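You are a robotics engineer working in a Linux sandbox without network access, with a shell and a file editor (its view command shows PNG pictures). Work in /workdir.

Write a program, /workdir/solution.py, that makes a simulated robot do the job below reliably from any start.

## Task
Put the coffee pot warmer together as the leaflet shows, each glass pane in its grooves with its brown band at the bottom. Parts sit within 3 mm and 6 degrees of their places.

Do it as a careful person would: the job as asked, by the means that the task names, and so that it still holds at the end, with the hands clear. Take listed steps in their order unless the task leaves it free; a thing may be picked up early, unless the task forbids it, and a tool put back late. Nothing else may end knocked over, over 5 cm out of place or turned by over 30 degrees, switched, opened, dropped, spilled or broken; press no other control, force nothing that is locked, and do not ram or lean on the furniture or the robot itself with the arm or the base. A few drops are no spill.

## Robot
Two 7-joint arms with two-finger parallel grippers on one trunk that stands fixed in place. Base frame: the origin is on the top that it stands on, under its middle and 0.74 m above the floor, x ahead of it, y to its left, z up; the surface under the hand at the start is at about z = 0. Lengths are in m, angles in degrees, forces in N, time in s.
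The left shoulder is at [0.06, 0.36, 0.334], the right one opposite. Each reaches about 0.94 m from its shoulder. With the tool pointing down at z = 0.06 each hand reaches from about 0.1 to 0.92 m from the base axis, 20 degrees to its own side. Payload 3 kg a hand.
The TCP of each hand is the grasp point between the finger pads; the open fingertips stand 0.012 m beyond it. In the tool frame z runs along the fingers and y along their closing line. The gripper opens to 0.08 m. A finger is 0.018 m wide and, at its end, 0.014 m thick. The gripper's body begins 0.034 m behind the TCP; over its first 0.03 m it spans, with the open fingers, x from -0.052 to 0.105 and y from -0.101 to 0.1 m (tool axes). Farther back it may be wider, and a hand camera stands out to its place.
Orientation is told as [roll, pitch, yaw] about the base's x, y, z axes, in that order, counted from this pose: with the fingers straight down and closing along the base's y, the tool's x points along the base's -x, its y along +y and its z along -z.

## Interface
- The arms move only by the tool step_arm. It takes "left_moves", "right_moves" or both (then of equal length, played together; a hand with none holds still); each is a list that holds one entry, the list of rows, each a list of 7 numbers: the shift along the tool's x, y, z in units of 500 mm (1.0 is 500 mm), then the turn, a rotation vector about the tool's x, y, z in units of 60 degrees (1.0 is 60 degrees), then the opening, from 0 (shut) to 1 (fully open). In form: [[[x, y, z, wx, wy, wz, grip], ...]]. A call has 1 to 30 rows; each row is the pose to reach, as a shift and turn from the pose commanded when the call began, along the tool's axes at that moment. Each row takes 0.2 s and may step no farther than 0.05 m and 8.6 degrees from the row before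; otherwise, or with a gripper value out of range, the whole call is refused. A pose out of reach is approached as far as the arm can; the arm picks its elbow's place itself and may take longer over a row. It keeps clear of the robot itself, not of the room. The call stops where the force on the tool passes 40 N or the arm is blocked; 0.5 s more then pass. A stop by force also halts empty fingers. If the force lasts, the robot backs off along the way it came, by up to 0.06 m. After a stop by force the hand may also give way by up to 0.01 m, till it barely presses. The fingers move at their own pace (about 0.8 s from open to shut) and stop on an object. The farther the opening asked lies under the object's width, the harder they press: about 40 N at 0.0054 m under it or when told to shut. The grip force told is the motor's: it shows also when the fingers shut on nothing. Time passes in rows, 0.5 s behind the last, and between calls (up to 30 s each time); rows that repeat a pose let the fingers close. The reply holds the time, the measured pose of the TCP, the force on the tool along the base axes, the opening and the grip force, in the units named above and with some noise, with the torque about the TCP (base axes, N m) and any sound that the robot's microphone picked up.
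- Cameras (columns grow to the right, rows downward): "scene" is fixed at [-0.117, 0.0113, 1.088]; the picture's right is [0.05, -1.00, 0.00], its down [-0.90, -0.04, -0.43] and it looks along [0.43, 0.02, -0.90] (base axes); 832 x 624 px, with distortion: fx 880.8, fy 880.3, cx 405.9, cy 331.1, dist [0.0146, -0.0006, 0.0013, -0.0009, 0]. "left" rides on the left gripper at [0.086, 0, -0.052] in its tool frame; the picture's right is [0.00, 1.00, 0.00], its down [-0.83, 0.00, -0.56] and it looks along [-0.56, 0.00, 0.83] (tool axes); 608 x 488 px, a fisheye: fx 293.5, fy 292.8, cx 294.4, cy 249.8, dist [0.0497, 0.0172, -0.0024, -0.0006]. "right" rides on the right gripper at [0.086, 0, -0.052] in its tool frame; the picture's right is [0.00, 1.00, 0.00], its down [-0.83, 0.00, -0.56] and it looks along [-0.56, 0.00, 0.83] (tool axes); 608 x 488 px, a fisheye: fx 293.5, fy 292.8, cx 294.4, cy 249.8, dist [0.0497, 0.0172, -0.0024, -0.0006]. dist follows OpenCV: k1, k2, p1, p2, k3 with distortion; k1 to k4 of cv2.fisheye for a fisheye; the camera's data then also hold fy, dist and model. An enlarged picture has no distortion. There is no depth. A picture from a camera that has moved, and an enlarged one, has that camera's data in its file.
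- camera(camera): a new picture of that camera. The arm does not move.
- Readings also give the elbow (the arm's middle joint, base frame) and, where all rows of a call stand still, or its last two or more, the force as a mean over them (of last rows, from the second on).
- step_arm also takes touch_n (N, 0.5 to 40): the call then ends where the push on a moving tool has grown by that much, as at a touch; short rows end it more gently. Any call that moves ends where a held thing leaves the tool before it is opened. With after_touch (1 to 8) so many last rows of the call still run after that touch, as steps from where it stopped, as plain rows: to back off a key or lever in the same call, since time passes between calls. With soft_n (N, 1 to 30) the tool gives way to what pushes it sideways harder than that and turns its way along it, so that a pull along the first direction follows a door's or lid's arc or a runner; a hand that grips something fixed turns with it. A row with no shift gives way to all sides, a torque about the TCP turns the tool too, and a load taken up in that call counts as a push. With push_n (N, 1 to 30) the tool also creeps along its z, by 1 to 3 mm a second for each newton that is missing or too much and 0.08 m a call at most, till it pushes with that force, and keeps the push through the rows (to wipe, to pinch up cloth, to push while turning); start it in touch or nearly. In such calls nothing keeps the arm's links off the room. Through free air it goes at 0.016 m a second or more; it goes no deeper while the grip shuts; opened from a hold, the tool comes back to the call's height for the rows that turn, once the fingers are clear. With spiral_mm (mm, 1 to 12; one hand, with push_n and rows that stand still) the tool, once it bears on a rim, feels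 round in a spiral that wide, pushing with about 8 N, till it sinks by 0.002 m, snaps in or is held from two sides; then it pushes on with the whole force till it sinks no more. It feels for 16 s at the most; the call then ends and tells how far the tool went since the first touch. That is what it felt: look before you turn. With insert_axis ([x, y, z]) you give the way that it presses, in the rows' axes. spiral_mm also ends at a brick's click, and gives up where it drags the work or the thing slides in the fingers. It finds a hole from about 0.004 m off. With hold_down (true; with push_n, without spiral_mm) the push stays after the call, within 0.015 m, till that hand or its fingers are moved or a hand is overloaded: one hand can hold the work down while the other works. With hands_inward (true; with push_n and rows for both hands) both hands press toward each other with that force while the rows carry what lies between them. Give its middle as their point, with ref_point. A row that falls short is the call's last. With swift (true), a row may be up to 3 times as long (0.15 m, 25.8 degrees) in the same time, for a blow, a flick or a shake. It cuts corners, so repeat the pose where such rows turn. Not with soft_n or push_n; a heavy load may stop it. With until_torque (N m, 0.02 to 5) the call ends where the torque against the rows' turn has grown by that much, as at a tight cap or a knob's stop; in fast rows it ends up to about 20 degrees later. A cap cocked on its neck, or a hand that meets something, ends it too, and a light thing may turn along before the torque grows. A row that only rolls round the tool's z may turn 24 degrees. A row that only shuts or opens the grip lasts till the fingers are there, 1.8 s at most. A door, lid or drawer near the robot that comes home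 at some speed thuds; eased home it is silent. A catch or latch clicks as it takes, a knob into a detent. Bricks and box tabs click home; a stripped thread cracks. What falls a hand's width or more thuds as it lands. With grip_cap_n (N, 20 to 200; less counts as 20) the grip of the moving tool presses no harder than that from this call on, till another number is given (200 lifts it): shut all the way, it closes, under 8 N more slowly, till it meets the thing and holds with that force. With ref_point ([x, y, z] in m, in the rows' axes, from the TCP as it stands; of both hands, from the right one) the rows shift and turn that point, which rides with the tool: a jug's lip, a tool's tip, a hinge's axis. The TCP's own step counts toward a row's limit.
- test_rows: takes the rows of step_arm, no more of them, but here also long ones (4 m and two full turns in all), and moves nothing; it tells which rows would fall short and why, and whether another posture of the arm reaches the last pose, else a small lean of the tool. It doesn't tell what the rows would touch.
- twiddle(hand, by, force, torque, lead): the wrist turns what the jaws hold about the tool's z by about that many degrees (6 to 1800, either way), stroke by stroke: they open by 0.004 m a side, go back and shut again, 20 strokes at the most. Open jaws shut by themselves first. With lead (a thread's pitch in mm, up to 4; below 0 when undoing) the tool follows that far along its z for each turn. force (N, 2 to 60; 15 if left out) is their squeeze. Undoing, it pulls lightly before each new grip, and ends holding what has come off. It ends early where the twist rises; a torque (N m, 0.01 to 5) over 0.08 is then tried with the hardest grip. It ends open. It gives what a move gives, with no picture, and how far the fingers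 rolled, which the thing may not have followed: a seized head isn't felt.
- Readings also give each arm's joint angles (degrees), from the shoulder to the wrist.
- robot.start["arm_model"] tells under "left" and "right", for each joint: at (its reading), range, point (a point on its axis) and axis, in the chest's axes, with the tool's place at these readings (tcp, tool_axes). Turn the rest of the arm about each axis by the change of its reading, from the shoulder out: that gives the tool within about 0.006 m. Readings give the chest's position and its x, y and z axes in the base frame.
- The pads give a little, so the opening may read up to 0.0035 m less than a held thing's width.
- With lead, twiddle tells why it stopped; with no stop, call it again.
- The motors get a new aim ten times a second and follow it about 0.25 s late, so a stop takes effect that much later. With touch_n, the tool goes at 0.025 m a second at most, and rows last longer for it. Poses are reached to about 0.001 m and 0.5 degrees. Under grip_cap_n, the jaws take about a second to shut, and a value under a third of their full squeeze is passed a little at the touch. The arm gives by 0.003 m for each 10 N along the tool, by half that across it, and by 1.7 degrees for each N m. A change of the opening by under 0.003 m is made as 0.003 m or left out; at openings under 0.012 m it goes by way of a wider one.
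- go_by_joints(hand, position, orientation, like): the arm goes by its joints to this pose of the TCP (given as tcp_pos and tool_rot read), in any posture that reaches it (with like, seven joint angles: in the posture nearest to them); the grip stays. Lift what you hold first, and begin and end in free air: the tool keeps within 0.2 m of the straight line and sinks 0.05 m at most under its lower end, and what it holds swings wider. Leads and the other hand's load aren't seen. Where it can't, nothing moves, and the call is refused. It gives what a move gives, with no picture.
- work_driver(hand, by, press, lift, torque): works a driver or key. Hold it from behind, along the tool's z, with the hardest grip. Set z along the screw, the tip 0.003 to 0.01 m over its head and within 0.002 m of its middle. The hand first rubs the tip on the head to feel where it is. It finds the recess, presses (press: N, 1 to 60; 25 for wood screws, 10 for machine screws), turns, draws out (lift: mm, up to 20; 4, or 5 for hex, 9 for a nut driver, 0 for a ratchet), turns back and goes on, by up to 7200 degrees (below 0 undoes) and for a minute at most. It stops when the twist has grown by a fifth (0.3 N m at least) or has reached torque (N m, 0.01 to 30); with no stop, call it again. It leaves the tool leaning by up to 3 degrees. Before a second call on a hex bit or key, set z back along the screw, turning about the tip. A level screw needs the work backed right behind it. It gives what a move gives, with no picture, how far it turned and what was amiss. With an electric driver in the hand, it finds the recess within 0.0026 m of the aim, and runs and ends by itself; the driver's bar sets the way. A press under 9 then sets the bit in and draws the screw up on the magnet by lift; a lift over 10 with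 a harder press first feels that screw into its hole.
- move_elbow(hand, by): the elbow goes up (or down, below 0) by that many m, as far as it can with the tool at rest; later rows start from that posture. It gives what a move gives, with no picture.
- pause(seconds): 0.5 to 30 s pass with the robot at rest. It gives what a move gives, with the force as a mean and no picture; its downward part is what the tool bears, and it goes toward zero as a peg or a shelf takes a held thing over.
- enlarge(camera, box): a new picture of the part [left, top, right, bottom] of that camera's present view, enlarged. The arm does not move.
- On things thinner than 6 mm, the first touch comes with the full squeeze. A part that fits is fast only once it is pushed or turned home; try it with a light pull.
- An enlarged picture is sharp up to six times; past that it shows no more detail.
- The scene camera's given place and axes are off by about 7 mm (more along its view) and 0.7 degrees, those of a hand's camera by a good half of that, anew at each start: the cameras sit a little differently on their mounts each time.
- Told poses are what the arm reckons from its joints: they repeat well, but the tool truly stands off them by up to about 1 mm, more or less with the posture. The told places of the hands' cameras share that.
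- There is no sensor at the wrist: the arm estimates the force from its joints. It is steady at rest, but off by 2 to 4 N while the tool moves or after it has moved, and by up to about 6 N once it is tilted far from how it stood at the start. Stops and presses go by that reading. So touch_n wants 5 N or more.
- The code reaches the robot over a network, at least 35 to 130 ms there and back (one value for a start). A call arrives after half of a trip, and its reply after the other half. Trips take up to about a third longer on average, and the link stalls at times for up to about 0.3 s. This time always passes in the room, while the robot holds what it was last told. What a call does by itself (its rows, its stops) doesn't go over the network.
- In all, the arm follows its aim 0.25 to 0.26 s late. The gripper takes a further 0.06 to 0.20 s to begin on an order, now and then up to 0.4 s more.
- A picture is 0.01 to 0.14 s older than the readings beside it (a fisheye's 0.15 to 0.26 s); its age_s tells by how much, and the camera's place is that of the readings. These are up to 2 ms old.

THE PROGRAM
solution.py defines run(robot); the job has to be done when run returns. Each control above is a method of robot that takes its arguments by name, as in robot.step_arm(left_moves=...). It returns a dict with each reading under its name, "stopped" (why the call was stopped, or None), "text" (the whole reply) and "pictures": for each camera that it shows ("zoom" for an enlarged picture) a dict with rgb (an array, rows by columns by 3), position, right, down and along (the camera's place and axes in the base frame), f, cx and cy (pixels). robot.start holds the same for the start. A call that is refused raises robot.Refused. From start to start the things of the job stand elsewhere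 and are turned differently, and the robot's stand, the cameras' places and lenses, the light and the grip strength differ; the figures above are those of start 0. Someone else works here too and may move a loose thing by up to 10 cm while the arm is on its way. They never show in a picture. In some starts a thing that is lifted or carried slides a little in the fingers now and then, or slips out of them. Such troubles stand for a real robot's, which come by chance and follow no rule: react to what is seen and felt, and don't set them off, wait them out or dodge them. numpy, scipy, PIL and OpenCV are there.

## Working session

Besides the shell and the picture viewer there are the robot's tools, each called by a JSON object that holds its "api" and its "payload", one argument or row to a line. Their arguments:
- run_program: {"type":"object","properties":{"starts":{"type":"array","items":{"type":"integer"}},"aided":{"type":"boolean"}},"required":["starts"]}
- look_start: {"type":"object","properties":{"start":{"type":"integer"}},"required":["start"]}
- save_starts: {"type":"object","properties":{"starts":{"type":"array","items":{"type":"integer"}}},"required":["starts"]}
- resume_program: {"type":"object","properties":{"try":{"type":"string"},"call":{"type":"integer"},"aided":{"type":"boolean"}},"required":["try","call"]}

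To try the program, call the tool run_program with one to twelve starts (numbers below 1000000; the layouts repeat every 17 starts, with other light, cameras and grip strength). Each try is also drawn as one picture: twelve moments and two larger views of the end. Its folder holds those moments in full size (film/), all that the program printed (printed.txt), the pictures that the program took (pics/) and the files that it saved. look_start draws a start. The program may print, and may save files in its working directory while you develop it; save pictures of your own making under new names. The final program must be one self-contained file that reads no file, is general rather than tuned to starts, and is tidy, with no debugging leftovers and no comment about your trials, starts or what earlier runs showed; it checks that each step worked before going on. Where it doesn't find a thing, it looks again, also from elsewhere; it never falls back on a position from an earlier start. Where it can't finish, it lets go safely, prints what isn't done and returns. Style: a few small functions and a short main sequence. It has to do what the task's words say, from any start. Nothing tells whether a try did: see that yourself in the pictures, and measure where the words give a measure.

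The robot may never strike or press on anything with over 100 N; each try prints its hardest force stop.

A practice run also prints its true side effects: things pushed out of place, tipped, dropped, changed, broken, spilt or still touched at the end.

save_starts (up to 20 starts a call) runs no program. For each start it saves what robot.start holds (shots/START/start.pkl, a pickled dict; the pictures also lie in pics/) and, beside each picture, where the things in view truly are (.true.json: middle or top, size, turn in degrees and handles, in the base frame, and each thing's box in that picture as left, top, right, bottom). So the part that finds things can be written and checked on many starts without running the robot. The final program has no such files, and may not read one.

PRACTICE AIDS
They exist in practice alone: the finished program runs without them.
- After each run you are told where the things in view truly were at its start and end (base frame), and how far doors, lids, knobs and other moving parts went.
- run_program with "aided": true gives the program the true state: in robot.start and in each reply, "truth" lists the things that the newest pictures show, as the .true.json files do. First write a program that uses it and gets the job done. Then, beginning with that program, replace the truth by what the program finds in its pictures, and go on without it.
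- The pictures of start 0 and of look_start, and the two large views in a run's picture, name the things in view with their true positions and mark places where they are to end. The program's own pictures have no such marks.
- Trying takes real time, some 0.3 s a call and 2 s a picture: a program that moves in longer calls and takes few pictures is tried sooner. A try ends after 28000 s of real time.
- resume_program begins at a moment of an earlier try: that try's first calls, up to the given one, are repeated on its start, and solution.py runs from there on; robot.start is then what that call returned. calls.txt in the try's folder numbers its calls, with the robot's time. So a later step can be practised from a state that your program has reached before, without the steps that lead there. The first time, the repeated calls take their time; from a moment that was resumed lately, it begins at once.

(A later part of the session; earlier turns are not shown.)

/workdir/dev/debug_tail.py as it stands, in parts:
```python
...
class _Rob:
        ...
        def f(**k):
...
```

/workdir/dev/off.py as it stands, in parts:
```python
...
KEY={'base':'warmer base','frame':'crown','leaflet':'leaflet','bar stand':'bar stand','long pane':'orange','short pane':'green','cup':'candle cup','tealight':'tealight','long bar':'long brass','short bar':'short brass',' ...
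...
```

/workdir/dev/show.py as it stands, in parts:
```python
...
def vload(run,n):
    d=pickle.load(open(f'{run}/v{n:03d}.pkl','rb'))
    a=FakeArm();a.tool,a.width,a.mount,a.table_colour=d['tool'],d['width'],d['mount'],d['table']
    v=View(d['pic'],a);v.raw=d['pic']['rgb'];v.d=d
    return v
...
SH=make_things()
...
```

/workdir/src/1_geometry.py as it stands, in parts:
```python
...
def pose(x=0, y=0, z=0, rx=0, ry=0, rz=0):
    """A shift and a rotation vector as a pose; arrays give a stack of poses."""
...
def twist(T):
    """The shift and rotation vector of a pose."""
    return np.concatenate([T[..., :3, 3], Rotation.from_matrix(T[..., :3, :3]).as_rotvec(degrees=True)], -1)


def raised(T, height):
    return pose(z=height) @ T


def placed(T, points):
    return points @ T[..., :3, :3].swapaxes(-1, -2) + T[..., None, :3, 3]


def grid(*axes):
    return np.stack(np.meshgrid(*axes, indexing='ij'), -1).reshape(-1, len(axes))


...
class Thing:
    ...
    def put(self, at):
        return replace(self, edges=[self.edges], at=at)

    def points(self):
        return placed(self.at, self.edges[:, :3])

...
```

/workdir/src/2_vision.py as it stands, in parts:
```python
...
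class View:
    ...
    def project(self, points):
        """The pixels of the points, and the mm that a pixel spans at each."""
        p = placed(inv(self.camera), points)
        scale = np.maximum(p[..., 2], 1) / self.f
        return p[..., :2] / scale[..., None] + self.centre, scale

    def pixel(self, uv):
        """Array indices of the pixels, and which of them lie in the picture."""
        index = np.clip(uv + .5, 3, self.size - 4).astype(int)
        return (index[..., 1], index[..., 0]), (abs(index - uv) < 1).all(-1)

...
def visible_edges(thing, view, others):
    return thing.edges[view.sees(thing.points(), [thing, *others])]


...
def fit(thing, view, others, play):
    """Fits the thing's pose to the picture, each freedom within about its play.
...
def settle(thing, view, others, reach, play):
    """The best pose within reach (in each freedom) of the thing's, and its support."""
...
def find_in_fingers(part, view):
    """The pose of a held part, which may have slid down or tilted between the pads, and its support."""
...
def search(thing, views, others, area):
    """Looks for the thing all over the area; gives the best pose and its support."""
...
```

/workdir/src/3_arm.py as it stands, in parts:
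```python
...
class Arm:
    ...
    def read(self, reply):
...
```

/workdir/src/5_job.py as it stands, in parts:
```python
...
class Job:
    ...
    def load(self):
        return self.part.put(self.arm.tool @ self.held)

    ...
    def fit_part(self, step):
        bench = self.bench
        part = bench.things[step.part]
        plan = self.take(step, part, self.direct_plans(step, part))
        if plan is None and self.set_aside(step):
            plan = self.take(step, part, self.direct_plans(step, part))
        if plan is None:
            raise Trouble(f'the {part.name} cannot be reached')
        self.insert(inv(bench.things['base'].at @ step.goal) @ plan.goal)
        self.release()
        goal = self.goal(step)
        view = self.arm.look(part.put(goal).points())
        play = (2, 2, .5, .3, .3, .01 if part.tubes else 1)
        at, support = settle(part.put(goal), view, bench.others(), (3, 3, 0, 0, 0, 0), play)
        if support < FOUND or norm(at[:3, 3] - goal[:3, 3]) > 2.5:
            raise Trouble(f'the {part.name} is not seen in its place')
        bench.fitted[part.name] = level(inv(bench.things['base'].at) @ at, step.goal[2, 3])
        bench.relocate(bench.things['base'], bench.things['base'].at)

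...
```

```bash
cd /workdir
cat dev/mk_holds.py dev/t_hold.py; python dev/show.py 16:60 45 46 49 45r
```

```text
import sys,re; sys.argv=['x']
exec(open('/workdir/dev/show.py').read().split("if __name__")[0])
out=[]
for run in sorted(glob.glob('/workdir/runs/01[3-9]_*')+glob.glob('/workdir/runs/0[2-9]*')):
    if not os.path.exists(run+'/fits.pkl'): continue
    F=pickle.load(open(run+'/fits.pkl','rb'));L=open(run+'/log.txt').read().split('\n');name=None
    for l in L:
        m=re.search(r'TOOK (.*?) \(',l)
        if m: name,nom,seen=m[1],None,set();continue
        if name and ' grip ' in l: name=None
        m=name and re.search(r' v(\d+) \w+ '+name+' ',l)
        if m and int(m[1]) not in seen:
            n=int(m[1]);seen.add(n);d=pickle.load(open(f'{run}/v{n:03d}.pkl','rb'));f=[f for f in F if f[0]==n and f[1]==name][0]
            if nom is None: nom=inv(d['tool'])@f[2]
            c=[o for o in d['truth'] or [] if KEY[name.rstrip(' 12')] in o['name']]
            if not c: continue
            o=min(c,key=lambda o:norm(np.array(o['centre'])*1000-d['tool'][:3,3]))
            mate=[g for g in F if g[0]==n and g[1] in('base','frame') and g[1]!=name and g[4]>.42];me=np.zeros(3)
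            if mate:
                g=mate[-1];t=[o for o in d['truth'] if KEY[g[1]] in o['name']]
                if t: me[:2]=g[3][:2,3]-np.array(t[0]['centre'][:2])*1000;me[2]=g[3][2,3]-t[0]['foot_top_z'][0]*1000
            out.append(dict(run=run,n=n,name=name,nom=nom,mount=f[6],o=o,me=me,k=len(seen)))
pickle.dump(out,open('/workdir/tmp/holds.pkl','wb'))
import collections;print(collections.Counter(o['name'] for o in out))
import sys; B=sys.argv[1:]; sys.argv=['x']
exec(open('/workdir/dev/show.py').read().split("if __name__")[0])
def steps_at(self, points, axis):
    slope = (cv2.Sobel(self.image, cv2.CV_32F, axis, 1 - axis, scale=.25) ** 2).sum(2)
    steps = cv2.blur(maximum_filter1d(slope / (slope + 100), 5 + 4 * axis, axis=axis), (3, 3))
    return steps[self.pixel(self.project(points)[0])[0]]
def fit2(thing, view, others, play, pivot, x0):
    x = np.array(x0,float)
    at=lambda x: thing.at @ pose(*pivot) @ pose(*x.T) @ pose(*-pivot)
    for slack in (1, .7, .5, .35, .25, .15, .15):
        trials = at(x + np.eye(7, 6, -1) * .01)
        edges = visible_edges(thing.put(trials[0]), view, others)
        if len(edges) < 12:
            return thing.at, 0
        found, normal, weight, spread = view.edge_points(edges, trials[0], slack)
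        miss = ((found - view.project(placed(trials, edges[:, :3]))[0]) * normal).sum(-1) * weight ** .5 / spread
        slopes = np.r_[(miss[0] - miss[1:]).T / .01, np.eye(6) / play]
        x += np.linalg.lstsq(slopes, np.r_[miss[0], -x / play], rcond=None)[0]
    return at(x), weight.sum() / (len(weight) + 10)
def measure(part,view,P):
    tool=view.hand.at;edges=visible_edges(part,view,[]);cross=abs(edges[:,4])>.5
    near=~cross&(norm(edges[:,None,:3]-edges[cross,:3],axis=2).min(1)<12)
    shift, drop, tilt = grid(np.arange(-3, 3.1, .5), np.arange(-4, 22, .5), np.arange(-10, 11)).T
    poses = raised(tool @ pose(shift, ry=tilt) @ inv(tool) @ part.at, -drop)
    score = steps_at(view,placed(poses, edges[cross, :3]),0).sum(1)+P['side']*steps_at(view,placed(poses, edges[near, :3]),1).sum(1)
    score -= P['sh'] * abs(shift) + .7 * abs(drop) ** .5 + P['ti'] * abs(tilt) ** .5
    k=score.argmax()
    across = replace(part, edges=[part.edges[abs(part.edges[:, 4]) > .5]])
    pivot=(inv(part.at)@tool)[:3,3]
    start=raised(tool @ pose(ry=tilt[k]) @ inv(tool) @ part.at, -drop[k])
    at,_=fit2(across.put(start),view,[],(P['px'],.3,2,.01,.01 if part.tubes else P['pt'],.01),pivot,[shift[k]*(tool[:3,0]@part.at[:3,0]),0,0,0,0,0])
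    return *fit(part.put(at), view, [], (.01, 1, .01, .3, .01, .01 if part.tubes else .3)),(shift[k],drop[k],tilt[k])

def inset(t,b):
    e=t.edges.copy();c=abs(e[:,4])>.5;zm=e[:,2].max()/2
    if not t.tubes and t.name!='frame':
        e[c,0]-=b*np.sign(e[c,0]);e[c,2]-=b*np.sign(e[c,2]-zm)
    return replace(t,edges=[e])
H=[h for h in pickle.load(open('/workdir/tmp/holds.pkl','rb')) if B[0] in h['name'] and (h['k']<3 or h['k']%4==0 and h['name']!='tealight')]
D=dict(side=.5,sh=.4,ti=1.5,px=1,pt=.01,b=0.2)
V={'old':None}
for a in B[2:]: V[a]={**D,**eval(f'dict({a})')}
res={k:[] for k in V};import collections;cnt=collections.Counter((h['run'],h['name']) for h in H);W=np.array([cnt[h['run'],h['name']]**-.5 for h in H]);W/=W.sum()
for h in H:
    v=vload(h['run'],h['n']);v.arm.mount=h['mount'];part=SH[h['name']].put(v.hand.at@h['nom']);s=f"{h['run'][-11:]} {h['name']} v{h['n']} k{h['k']} T{h['o']['tilt']}";bad=0
    for key,P in V.items():
        at,sup,k=(*find_in_fingers(part,v),()) if P is None else measure(inset(part,P['b']),v,P)
        e=placed(at,np.array([[0,0,part.edges[:,2].max()/2]]))[0]-np.array(h['o']['centre'])*1000-h['me']
        tl=np.degrees(np.arccos(min(1,at[2,2])));r=(e[:2]@v.hand.at[:2,0]/norm(v.hand.at[:2,0]),e[2],tl-h['o']['tilt']);res[key].append(r)
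        s+=f' | {r[0]:4.1f} {r[1]:4.1f} {r[2]:4.1f} {sup:.2f}';bad=P and (bad or (abs(np.array(r))>(1.6,2.2,1.8)).any())
    if B[1]=='v' or B[1]=='b' and bad: print(s,np.array(k))
for k,r in res.items(): r=np.array(r);print(f'{k:28s} mean',W@r,'rms',(W@r**2)**.5,'med',np.median(abs(r),0),'gross',(abs(r)>(1.5,2.5,2)).sum(0),len(r))
```

View /workdir/tmp/show.png

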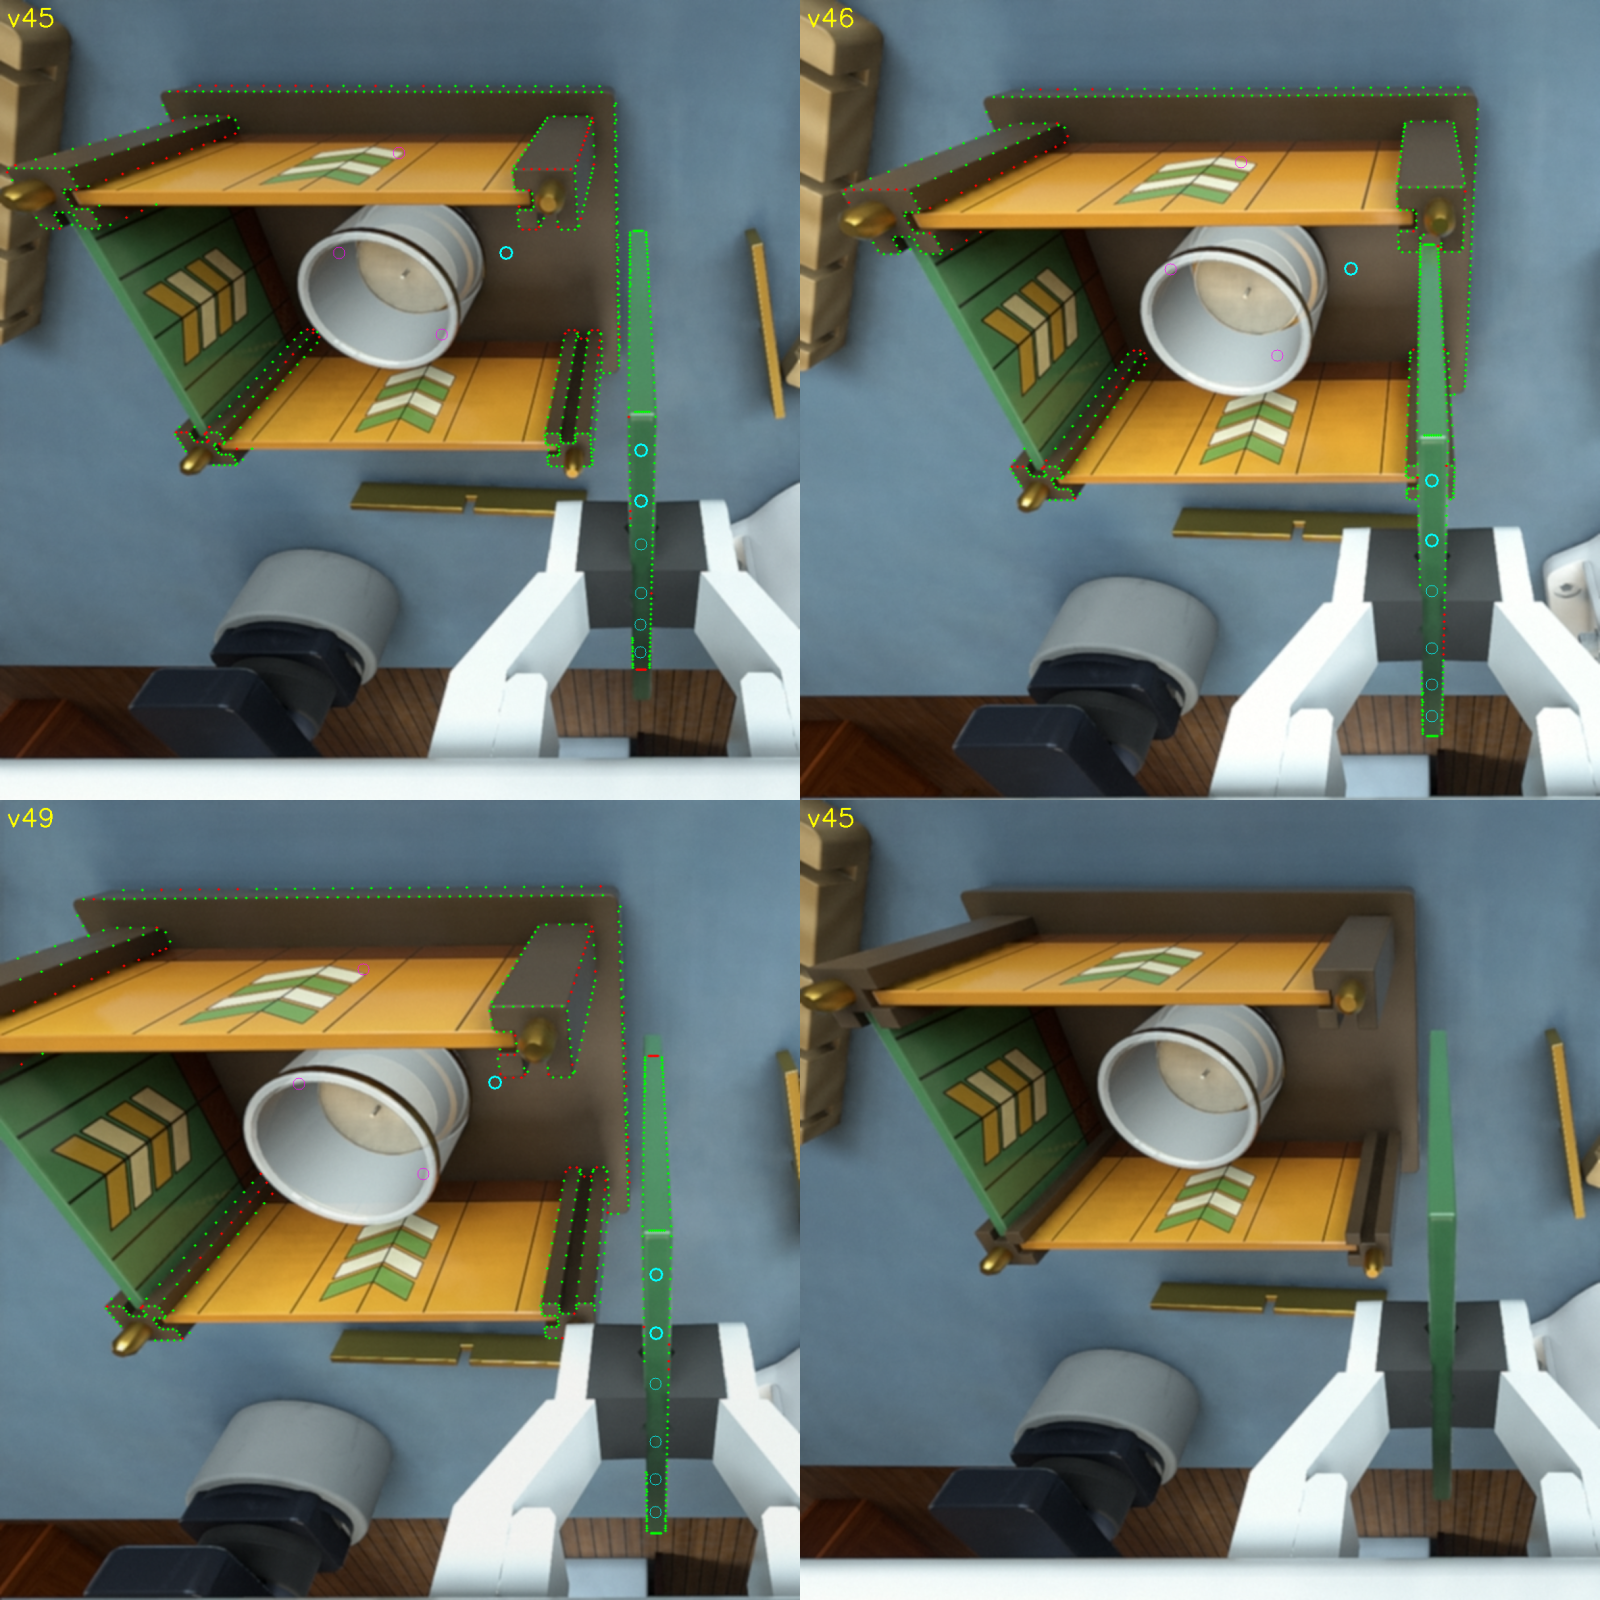

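```bash
cd /workdir; export OMP_NUM_THREADS=1; python dev/mk_holds.py
cat > dev/t_hold.py <<'E'
"""t_hold.py NAME v|b|- 'a=1,b=2' ... : hold estimator variants against truth"""
import sys; B=sys.argv[1:]; sys.argv=['x']
exec(open('/workdir/dev/show.py').read().split("if __name__")[0])
def steps_at(self, points, axis, w, c):
    slope = (cv2.Sobel(self.image, cv2.CV_32F, axis, 1 - axis, scale=.25) ** 2).sum(2)
    steps = cv2.blur(maximum_filter1d(slope / (slope + c), w, axis=axis), (3, 3))
    return steps[self.pixel(self.project(points)[0])[0]]
def measure(part,view,P):
    edges, tool = visible_edges(part, view, []), view.hand.at
    ends, sides = edges[abs(edges[:, 4]) > .5, :3], edges[abs(edges[:, 4]) <= .5]
    gap=ends-sides[:,None,:3];d=norm(gap,axis=2);near=d.min(1,initial=np.inf)<P['len']
    g=gap[np.arange(len(sides)),d.argmin(1)]
    past=(sides[:,:3]+2*(g*sides[:,3:]).sum(1,keepdims=True)*sides[:,3:])[near];sides=sides[near,:3]
    if part.tubes or part.name=='frame': past=past[:0]
    moved=lambda x: raised(tool @ pose(x[:,0], ry=x[:,2]) @ inv(tool) @ part.at, -x[:,1])
    def score(x,w):
        poses=moved(x)
        s=P['e']*steps_at(view,placed(poses, ends), 0,w,P['c']).sum(1) + P['s']*steps_at(view,placed(poses, sides), 1,9,P['cs']).sum(1)
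        if len(past): s-=P['p']*steps_at(view,placed(poses, past), 1,9,P['cs']).sum(1)
        return s-abs(x)**(1,.5,.5)@(P['sh'],P['dr'],P['ti'])
    x=grid(np.arange(-5, 5.1, .5), np.arange(-4, 22, .5), np.arange(-10, 11))
    x=x[np.argsort(-score(x,P['w1']))[:P['K']]]
    if P['K']>1:
        x=(x[:,None]+grid((-.25,0,.25),(-.25,0,.25),(-.5,-.25,0,.25,.5))).reshape(-1,3)
        x=x[np.argsort(-score(x,P['w2']))]
    across = replace(part, edges=[part.edges[abs(part.edges[:, 4]) > .5]], at=moved(x[:1])[0])
    at, _ = fit(across, view, [], (P['px'], .3, 1, .01, .01, .01))
    return *fit(part.put(at), view, [], (.01, 1, .01, .3, .01, .01 if part.tubes else .3)),x[0]
H=[h for h in pickle.load(open('/workdir/tmp/holds.pkl','rb')) if B[0] in h['name'] and (h['k']<3 or h['k']%2==0 and h['k']<14 and h['name']!='tealight')]
D=dict(e=1,s=1,p=1,sh=.4,dr=.7,ti=1.5,px=1,len=12,w1=9,w2=3,K=200,c=100,cs=100)
V={} if os.environ.get('NOOLD') else {'old':None}
for a in B[2:]: V[a]={**D,**eval(f'dict({a})')}
res={k:[] for k in V};import collections;cnt=collections.Counter((h['run'],h['name']) for h in H);W=np.array([cnt[h['run'],h['name']]**-.5 for h in H]);W/=W.sum()
for h in H:
    v=vload(h['run'],h['n']);v.arm.mount=h['mount'];part=SH[h['name']].put(v.hand.at@h['nom']);s=f"{h['run'][-10:]} {h['name']} v{h['n']} k{h['k']} T{h['o']['tilt']}";bad=0
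    for key,P in V.items():
        at,sup,k=(*find_in_fingers(part,v),()) if P is None else measure(part,v,P)
        e=placed(at,np.array([[0,0,part.edges[:,2].max()/2]]))[0]-np.array(h['o']['centre'])*1000-h['me']
        tl=np.degrees(np.arccos(min(1,at[2,2])));r=(e[:2]@v.hand.at[:2,0]/norm(v.hand.at[:2,0]),e[2],tl-h['o']['tilt']);res[key].append(r)
        s+=f' | {r[0]:4.1f} {r[1]:4.1f} {r[2]:4.1f} {sup:.2f}';bad=P and (bad or (abs(np.array(r))>(1.8,2.5,2)).any())
    if B[1]=='v' or B[1]=='b' and bad: print(s,np.array(k))
for k,r in res.items(): r=np.array(r);print(f'{k:28s} mean',W@r,'rms',(W@r**2)**.5,'med',np.median(abs(r),0),'gross',(abs(r)>(1.5,2.5,2)).sum(0),len(r))
E
(time python dev/t_hold.py "short pane" - "p=0" "p=1" "p=1,ti=3,sh=.8" > tmp/a.txt 2>&1) 2>&1 | grep real & python dev/t_hold.py "bar" - "p=0" "p=1" "p=1,ti=3,sh=.8" > tmp/b.txt 2>&1; wait; cat tmp/a.txt tmp/b.txt
```

```text
Counter({'tealight': 703, 'long pane 1': 108, 'long pane 2': 97, 'frame': 93, 'short bar': 83, 'short pane 2': 82, 'cup': 69, 'short pane 1': 61, 'chimney': 57, 'long bar': 33})
real	4m42.693s
old                          mean [-0.14 -0.24 -0.84] rms [1.05 1.4  6.17] med [0.42 0.29 0.22] gross [4 4 3] 96
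p=0                          mean [-0.12 -0.24 -0.83] rms [1.01 1.41 6.21] med [0.41 0.27 0.25] gross [4 4 4] 96
p=1                          mean [ 0.61  0.57 -0.45] rms [1.91 1.87 6.31] med [0.58 0.39 0.36] gross [24 13  7] 96
p=1,ti=3,sh=.8               mean [ 0.19  0.11 -0.85] rms [0.9  1.43 6.21] med [0.43 0.29 0.25] gross [7 6 2] 96
old                          mean [-0.34 -1.28  0.01] rms [1.35 3.87 2.18] med [0.59 0.6  0.41] gross [14  7  5] 81
p=0                          mean [-0.39 -1.2  -0.09] rms [1.48 3.65 2.23] med [0.61 0.62 0.41] gross [16  7  6] 81
p=1                          mean [ 0.9  -1.16  1.15] rms [2.06 3.25 3.67] med [0.84 0.99 0.59] gross [31 20 26] 81
p=1,ti=3,sh=.8               mean [ 0.64 -0.69  0.38] rms [1.91 2.86 2.68] med [0.71 0.68 0.47] gross [27 10 12] 81
```

```bash
cd /workdir; export OMP_NUM_THREADS=1
cat > dev/t_seat.py <<'E'
import re,glob,collections,numpy as np
R=collections.defaultdict(list)
for run in sorted(glob.glob('/workdir/runs/01[56]_*')):
    L=open(run+'/log.txt').read().split('\n');name=None;mv=[]
    for l in L:
        m=re.search(r'TOOK (.*?) \(',l)
        if m: name=m[1].rstrip(' 12');mv=[]
        m=re.search(r'move True z(\S+) off\[\s*(\S+)\s+(\S+)\s+(\S+)\s*\]',l)
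        if m: mv.append(float(m[4]))
        if 'FITTED' in l and len(mv)>=4: R[name].append((mv[-3],mv[-1]))
for k,v in R.items():
    v=np.array(v);print(k,len(v),'entry',np.percentile(v[:,0],[0,50,90,97,100]).round(1),'seat',np.percentile(v[:,1],[0,10,50,90,97,100]).round(1))
E
python dev/t_seat.py
cat > dev/t_ver.py <<'E'
import sys,re; B=sys.argv[1:]; sys.argv=['x']
exec(open('/workdir/dev/show.py').read().split("if __name__")[0])
import collections;R=collections.defaultdict(list)
for run in sorted(glob.glob('/workdir/runs/016_*')+glob.glob('/workdir/runs/015_*')):
    F=pickle.load(open(run+'/fits.pkl','rb'));L=open(run+'/log.txt').read().split('\n')
    for a,b in zip(L,L[1:]):
        m=re.search(r' v(\d+) (?:settle|fit) (.*?) \d\.\d\d',a)
        if not(m and('FITTED' in b or 'not seen in its place' in b)) or not re.search(B[0],m[2]): continue
        n,name=int(m[1]),m[2];f=[f for f in F if f[0]==n and f[1]==name][-1]
        v=vload(run,n);v.arm.mount=f[6];others=[SH[k].put(at) for k,at in f[5] if k in SH and k!=name];part=SH[name].put(f[2])
        edges=visible_edges(part,v,others)
        x,z,t=grid(np.arange(-8,8.1,.5),np.arange(0,8,.5),np.arange(-8,9)).T
        cands=part.at@pose(x,0,z,ry=t)
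        at,s=settle(part,v,others,(3,3,0,0,0,0),(2,2,2,3,3,.01 if part.tubes else 1))
        dev=norm(part.put(at).points()-part.points(),axis=1).max()
        o=min([o for o in v.d['truth'] if KEY[name.rstrip(' 12')] in o['name']] or [None],key=lambda o:o and norm(np.array(o['centre'])*1000-at[:3,3]))
        R[name.rstrip(' 12')].append((s,dev))
        if dev>2.5 or s<.5 or o and o['tilt']>1: print(run[-11:],name,n,f'{f[4]:.2f} {s:.2f} dev{dev:.1f}',twist(inv(part.at)@at).round(1),o and o['tilt'])
for k,v in R.items():
    v=np.array(v);print(k,len(v),'sup',np.percentile(v[:,0],[0,10,50]).round(2),'dev',np.percentile(v[:,1],[50,90,100]).round(1))
E
python dev/t_ver.py "cup|bar|frame" > tmp/a.txt 2>&1 & python dev/t_ver.py "tea|chim|pane" > tmp/b.txt 2>&1; wait; cat tmp/a.txt tmp/b.txt | cut -c1-130
```

```text
cup 23 entry [-0.4 -0.   0.4  0.5  0.6] seat [0.6 1.1 1.3 1.6 1.8 1.9]
tealight 16 entry [-0.5  0.1  0.5  0.8  1. ] seat [-0.2 -0.1  0.3  0.7  1.3  1.7]
chimney 15 entry [-0.2  0.1  0.4  0.5  0.6] seat [0.9 1.1 1.7 2.3 2.4 2.4]
long pane 29 entry [-0.4  0.1  0.5  0.6  0.8] seat [0.5 0.6 1.1 1.6 1.9 1.9]
short pane 24 entry [-0.9  0.1  0.4  0.7  0.8] seat [0.4 0.8 1.1 1.3 1.4 1.4]
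frame 11 entry [-0.4  0.1  0.4  0.4  0.5] seat [0.4 0.7 1.  1.4 1.4 1.5]
long bar 11 entry [-0.4 -0.   0.2  0.2  0.2] seat [-0.1  1.2  1.5  2.1  2.2  2.2]
short bar 10 entry [-0.4  0.1  0.2  0.3  0.3] seat [-0.1  0.6  1.8  2.2  2.5  2.6]
015_start40 short bar 155 0.58 0.59 dev2.5 [ 1.   0.  -1.4 -0.  -1.2 -0. ] 0
016_start51 short bar 68 0.60 0.70 dev6.0 [-2.7  0.6 -3.   0.4  2.8 -0.3] 0
016_start53 short bar 91 0.64 0.75 dev7.7 [ 2.9 -0.3 -4.   0.4 -3.8 -0.1] 0
016_start55 cup 21 0.40 0.52 dev3.6 [-1.7  0.3  2.4 -0.5  1.8 -0. ] 4
016_start56 short bar 64 0.66 0.74 dev9.4 [ 4.6 -0.7 -4.6 -0.5 -4.2  0.2] 0
016_start58 short bar 66 0.63 0.69 dev5.3 [-3.2 -0.7 -2.7  0.   1.8 -0.1] 0
016_start59 short bar 66 0.57 0.63 dev3.9 [ 1.9  0.4 -1.7 -1.4 -2.   0.4] 0
016_start61 long bar 67 0.59 0.62 dev5.5 [ 4.1 -0.   1.9 -0.4 -1.6  0.1] 4
016_start61 short bar 74 0.68 0.71 dev4.0 [ 2.5 -0.  -0.5 -0.2  2.2 -0.7] 5
016_start62 short bar 62 0.79 0.79 dev2.6 [ 2.3 -0.4 -0.7  0.  -0.6  0.1] 0
cup 24 sup [0.52 0.82 0.86] dev [0.5 0.9 3.6]
frame 11 sup [0.88 0.88 0.9 ] dev [0.7 0.8 0.9]
long bar 11 sup [0.62 0.73 0.83] dev [1.4 2.  5.5]
short bar 11 sup [0.59 0.63 0.7 ] dev [3.9 7.7 9.4]
015_start35 long pane 1 61 0.88 0.91 dev4.8 [-2.5  0.4  2.4 -0.1  1.5  0.1] 0
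015_start35 long pane 2 66 0.76 0.76 dev5.3 [ 2.9 -0.  -2.6 -0.  -1.7  0.2] 0
015_start35 short pane 1 71 0.78 0.72 dev3.0 [-2.2 -0.5  1.4 -0.1  0.9  0.1] 0
015_start40 long pane 1 65 0.90 0.92 dev3.2 [ 1.1  2.   1.1  1.9 -0.9  0.2] 0
015_start40 long pane 2 72 0.89 0.91 dev3.2 [ 2.5  0.   1.7 -0.2 -0.3  0. ] 0
015_start40 short pane 1 77 0.81 0.88 dev2.6 [-1.6  1.1  1.3  0.9  0.7  0. ] 0
015_start43 long pane 1 73 0.79 0.90 dev8.4 [ 5.3 -1.   2.7 -1.2  1.6  0. ] 0
015_start43 long pane 2 123 0.79 0.86 dev4.6 [ 2.1  0.5  2.5  0.8 -1.4 -0.1] 0
015_start44 long pane 1 60 0.86 0.89 dev6.2 [ 3.3 -0.4  3.1 -0.  -2.   0. ] 0
015_start44 long pane 2 67 0.89 0.90 dev3.2 [-1.1 -0.4  1.9 -0.1  1.  -0.3] 0
015_start44 short pane 1 72 0.82 0.84 dev4.0 [ 2.8  0.1  1.5  0.2 -2.   0. ] 0
015_start44 short pane 2 77 0.84 0.86 dev2.9 [-1.4  1.2  1.   0.4  1.7  0.1] 0
016_start51 long pane 1 32 0.79 0.81 dev8.1 [ 4.9 -0.3  3.8  0.2 -2.6 -0.2] 0
016_start51 long pane 2 37 0.86 0.90 dev3.8 [-1.4 -1.   1.  -0.9 -1.3 -0.1] 0
016_start51 short pane 1 42 0.79 0.88 dev4.3 [-3.2 -1.3  1.7 -1.1  1.2  0.2] 0
016_start51 short pane 2 47 0.73 0.76 dev5.3 [-0.6  0.5 -4.8  0.4  0.5 -0.1] 0
016_start52 long pane 1 36 0.76 0.85 dev10.5 [-5.9 -0.2  5.4  0.3  3.2 -0.1] 0
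016_start52 long pane 2 41 0.87 0.89 dev4.5 [-2.2 -0.5  2.3  0.1  1.5  0.1] 0
016_start53 long pane 2 37 0.72 0.83 dev11.4 [-6.1  0.2  5.9  0.3  3.6  0.1] 0
016_start53 short pane 1 69 0.82 0.87 dev4.1 [ 3.  -1.5  1.6 -1.1 -1.1  0.2] 0
016_start53 short pane 2 76 0.73 0.74 dev7.2 [-1.4 -0.4 -3.8 -0.7  3.6 -0. ] 0
016_start54 long pane 2 47 0.88 0.91 dev5.3 [ 2.7 -0.1  3.   0.  -1.5 -0. ] 0
016_start54 short pane 1 52 0.74 0.68 dev8.9 [ 0.3 -0.3 -4.  -0.1 -4.5 -0.3] 0
016_start54 short pane 2 57 0.86 0.87 dev3.0 [-1.9  0.9  1.4  0.7  1.2  0. ] 0
016_start56 long pane 1 32 0.89 0.92 dev4.1 [-2.   0.2  2.2  0.   1.3  0.4] 0
016_start56 short pane 1 42 0.71 0.73 dev5.2 [-1.4  0.3 -3.2  0.1  2.5 -0.3] 0
016_start56 short pane 2 47 0.61 0.70 dev5.9 [-0.   0.7 -5.7 -0.1  0.2 -0.2] 0
016_start58 short pane 1 46 0.79 0.86 dev4.4 [-2.6  1.1  1.8  1.1 -0.9 -0.1] 0
016_start58 short pane 2 51 0.74 0.81 dev5.3 [ 0.6 -0.2 -3.3 -0.1 -2.2 -0.3] 0
016_start59 long pane 1 36 0.62 0.85 dev7.9 [ 4.5  0.5  4.1  0.9 -2.2 -0. ] 0
016_start59 long pane 2 41 0.69 0.87 dev6.4 [ 3.2  0.6  3.4  0.9 -1.9  0. ] 0
016_start59 short pane 1 46 0.72 0.80 dev3.2 [-2.1 -1.2  1.4 -1.1  1.   0.1] 0
016_start59 short pane 2 51 0.64 0.69 dev4.5 [ 2.   0.2 -1.1 -0.4 -3.6 -0.3] 0
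016_start60 long pane 1 32 0.85 0.89 dev10.4 [ 2.7  0.6  1.3  0.5  4.6 -0.1] 0
016_start60 long pane 2 37 0.86 0.87 dev3.1 [ 1.4  0.7  1.8  0.3 -0.9  0.2] 0
016_start60 short pane 1 42 0.84 0.85 dev4.2 [-3.5  0.4  2.1 -0.2 -0.  -0. ] 0
016_start60 short pane 2 53 0.82 0.84 dev3.6 [-2.7 -0.7  2.1 -0.6 -0.2  0.1] 0
016_start61 long pane 1 42 0.82 0.86 dev2.8 [-1.   0.3  2.2  0.4  0.4 -0.1] 0
016_start61 short pane 1 52 0.83 0.87 dev6.5 [-4.8  0.2  2.5  0.   2.7  0. ] 0
016_start61 short pane 2 57 0.83 0.87 dev3.8 [-2.4 -0.6  2.  -0.4  1.2 -0.1] 0
016_start62 long pane 1 32 0.85 0.90 dev6.1 [-3.3  0.3  3.1 -0.   1.9 -0. ] 0
016_start62 long pane 2 37 0.83 0.87 dev6.5 [-3.7  0.1  3.4 -0.   1.9 -0.1] 0
016_start62 short pane 1 42 0.81 0.82 dev5.3 [ 1.6 -0.5  1.3 -0.   2.3  0.1] 0
016_start62 short pane 2 47 0.85 0.89 dev4.8 [-2.7 -0.5  2.5 -0.8 -0.8  0. ] 0
tealight 16 sup [0.67 0.68 0.73] dev [1.1 2.4 2.4]
chimney 16 sup [0.59 0.61 0.67] dev [1.  1.4 1.6]
long pane 29 sup [0.76 0.84 0.89] dev [ 4.5  8.8 11.4]
short pane 24 sup [0.68 0.71 0.84] dev [4.2 6.3 8.9]
```

```bash
cd /workdir; ls runs/016_start60 | grep -v pkl; sed -n 373,383p runs/016_start60/calls.txt | cut -c1-260; sed -n 208,216p runs/016_start60/log.txt | cut -c1-200; sed -n 233,262p runs/016_start60/log.txt | cut -c1-170
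```

```text
calls.txt
film
film.png
log.txt
pics
printed.txt
solution.py
373 604.5 s enlarge
374 618.6 s test_rows
375 621.6 s step_arm
376 622.7 s pause
377 622.8 s enlarge
378 624.4 s step_arm
379 625.1 s step_arm
380 627.8 s go_by_joints
381 628.6 s step_arm
382 629.7 s pause
383 629.8 s enlarge
[597s c365]     move True z124.6 off[-0.05  0.33 -0.37] goal F[-0.9, -0.9, -0.8] w4.8
[598s c366]     move True z120.1 off[ 0.15 -0.17  0.03] goal F[-1.1, -2.1, -0.7] w4.8
[599s c367]     move True z116.1 off[ 0.25 -0.47 -0.07] goal F[-1.2, -2.3, -0.8] w4.8
[602s c369] grip left 28 -> 27.8 F0.1 at[ 266.7 -122.4  116. ]
[603s c371] elbow [ 58.7  12.3   8.5 128.8  -5.2  43.9 -18.3]
[604s c373]   v63 settle long bar 0.82 d[ 0.7   0.85 -0.16 -0.03  0.51  0.05] err[-0.5  0.8 -0.9] tilt0
[604s c373] FITTED long bar [ 0.88  0.4   0.    0.    0.   -0.13]
[623s c377]   v64 settle short bar 0.33 d[-4.1   0.37 -2.57  0.    0.04  0.41] err[0.2 2.5 4.2] tilt0
[623s c377] TROUBLE the short bar is no longer where it was
[712s c418] grip left 0 -> 4.2 F32.4 at[ 247.6 -272.5   25.6]
[713s c419] TOOK short bar ('left', np.float64(12.2), np.float64(180.0), array([-25.82,   0.  ,  22.61, -18.82,   0.  , 179.01]))
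[719s c422]   v71 find_in_fingers short bar 0.47 d[ -0.73   0.46 -21.32   0.13   0.     0.5 ] err[  0.5   0.9 -17.5] tilt3
[719s c422] NOTE hold short bar v71 [ -0.73 -21.32   0.  ] err[  0.5   0.9 -17.5] tilt3
[719s c422]   v71 settle frame 0.86 d[ 1.5   1.77  0.88 -0.05  0.24 -0.52] err[-0.5  0.8  0.3] tilt0
[722s c426]   v72 find_in_fingers short bar 0.55 d[ -2.89   0.6  -23.12   0.25  -0.     0.56] err[ -0.9   0.5 -19. ] tilt2
[722s c426] NOTE hold short bar v72 [-2.16 -1.8  -0.  ] err[ -0.9   0.5 -19. ] tilt2
[722s c426]   v72 settle frame 0.87 d[ 0.3  -0.04  0.25 -0.02  0.04  0.51] err[-0.6  1.   0.6] tilt0
[724s c427]     move True z155.8 off[-0.46  0.31 -0.6 ] goal F[-1.5, 1.5, -1.6] w4.0
[725s c428]     move True z151.8 off[-0.56  0.21  0.1 ] goal F[-1.4, 0.9, -0.9] w4.0
[726s c429]     move True z139.3 off[-0.26  0.11 -0.  ] goal F[-1.5, 0.5, -0.7] w4.0
[728s c430]     move True z135.3 off[ 0.14 -0.29 -0.1 ] goal F[-0.4, 0.2, -1.2] w4.0
[730s c432] grip left 28 -> 27.9 F0.1 at[299.6 -56.8 135.2]
[733s c435] elbow [ -3.9   8.   66.5 137.9 -27.9  44.5 -59. ]
[734s c437]   v73 settle short bar 0.60 d[-0.08 -0.19 -0.04 -0.06 -0.07 -0.11] err[-0.7  1.2 -0.6] tilt0
[734s c437] FITTED short bar [-0.53 -0.37  0.    0.    0.   -0.29]
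[741s c440] real 1424s cpu 204s
```

```bash
cd /workdir; export OMP_NUM_THREADS=1; cp -r src tmp/src_ctx5; cat dev/ed.py; python - <<'E'
import pickle,glob
t=pickle.load(open('runs/004_start17/truth0.pkl','rb'))
for o in t:
    if 'stand' in o['name']: print(o)
s=pickle.load(open(glob.glob('shots/*/start.pkl')[0],'rb'));print(s['arm_model']['left']['range'],s['arm_model']['left']['axis'][6],s['arm_model']['left']['tool_axes'])
E
cat dev/t_search.py
```

```text
def sub(p,*pairs):
    s=open(p).read()
    for a,b in pairs:
        assert s.count(a)==1,(p,a,s.count(a))
        s=s.replace(a,b)
    open(p,'w').write(s)
def between(p,a,b,new):
    s=open(p).read();i=s.index(a);j=s.index(b,i+1) if b else len(s)
    open(p,'w').write(s[:i]+new+s[j:])
{'name': 'beech pane stand', 'centre': [0.339, 0.131, 0.01], 'size': [0.064, 0.152, 0.02], 'yaw': -83.0, 'tilt': 0, 'foot_top_z': [0.0, 0.02]}
{'name': 'beech bar stand', 'centre': [0.275, -0.22, 0.007], 'size': [0.07, 0.076, 0.014], 'yaw': -90.0, 'tilt': 0, 'foot_top_z': [0.0, 0.014]}
[[-164.0, 164.0], [-99.0, 99.0], [-164.0, 164.0], [6.0, 174.0], [-164.0, 164.0], [-33.0, 179.0], [-209.0, 119.0]] [0.0011, 0.0024, 1.0] [[-1.0, -0.0042, 0.0012], [-0.0042, 1.0, -0.0024], [-0.0011, -0.0024, -1.0]]
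exec(open('/workdir/dev/off.py').read())
for s in map(int,sys.argv[1:]):
    arms={};t0=time.time();views=[load(f'{sdir(s)}/survey{k}.pkl',arms) for k in range(4)];truth=all_truth(s)
    things=make_things();area=grid(np.arange(-20,620,3.),np.arange(-620,570,3.));known=make_robot();out=[]
    for n,t in things.items():
        t1=time.time()
        if 'pane' in n: t.at=pose(z=6)
        t.at,sup=search(t,views,known,area[(area[:,0]>380)&(abs(area[:,1])<400)] if n=='leaflet' else area)
        if n=='base':
            for h,a in arms.items():
                cv=[load(f'{sdir(s)}/cal_{h}{k}.pkl',arms) for k in range(3) if os.path.exists(f'{sdir(s)}/cal_{h}{k}.pkl')]
                f=[settle(t,v,[],(15,15,12,0,0,2),(3,3,5,.5,.5,2)) for v in cv]
                m,at=mount_error(cv,np.array([x[0] for x in f]));f0=f;a.mount=a.mount@m
                f=[settle(t.put(at),v,[],(2,2,2,0,0,0),(3,3,5,.5,.5,2)) for v in cv];m2,at=mount_error(cv,np.array([x[0] for x in f]));a.mount=a.mount@m2;_=f[0][0];su=np.ptp([twist(x[0]) for x in f],axis=0)
                if min(x[1] for x in f0+f)<.6 or su[:3].max()>.6: print(h,len(cv),np.array([x[1] for x in f]),su,twist(m),truth_err(t.put(at),truth))
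            t.at=at
        if n=='short pane 2': known.append(make_pane_stand([things[k] for k in things if 'pane' in k]))
        known.append(t);e=truth_err(t,truth)
        out.append(f'{n[:7]}:{sup:.2f}'+(f'/{norm(e[:3]):.1f}' if e is not None else '/?')+f'/{time.time()-t1:.0f}s'+('!!!!' if e is not None and norm(e[:3])>5 else ''))
    print(s,' '.join(o for o in out if '!' in o and 'leaf' not in o or float(o.split(':')[1][:4])<.58),f'{time.time()-t0:.0f}s',flush=True)
    sheet(f'/workdir/tmp/s{s}.png',[overlay(v,list(things.values())) for v in views],2,900)
```

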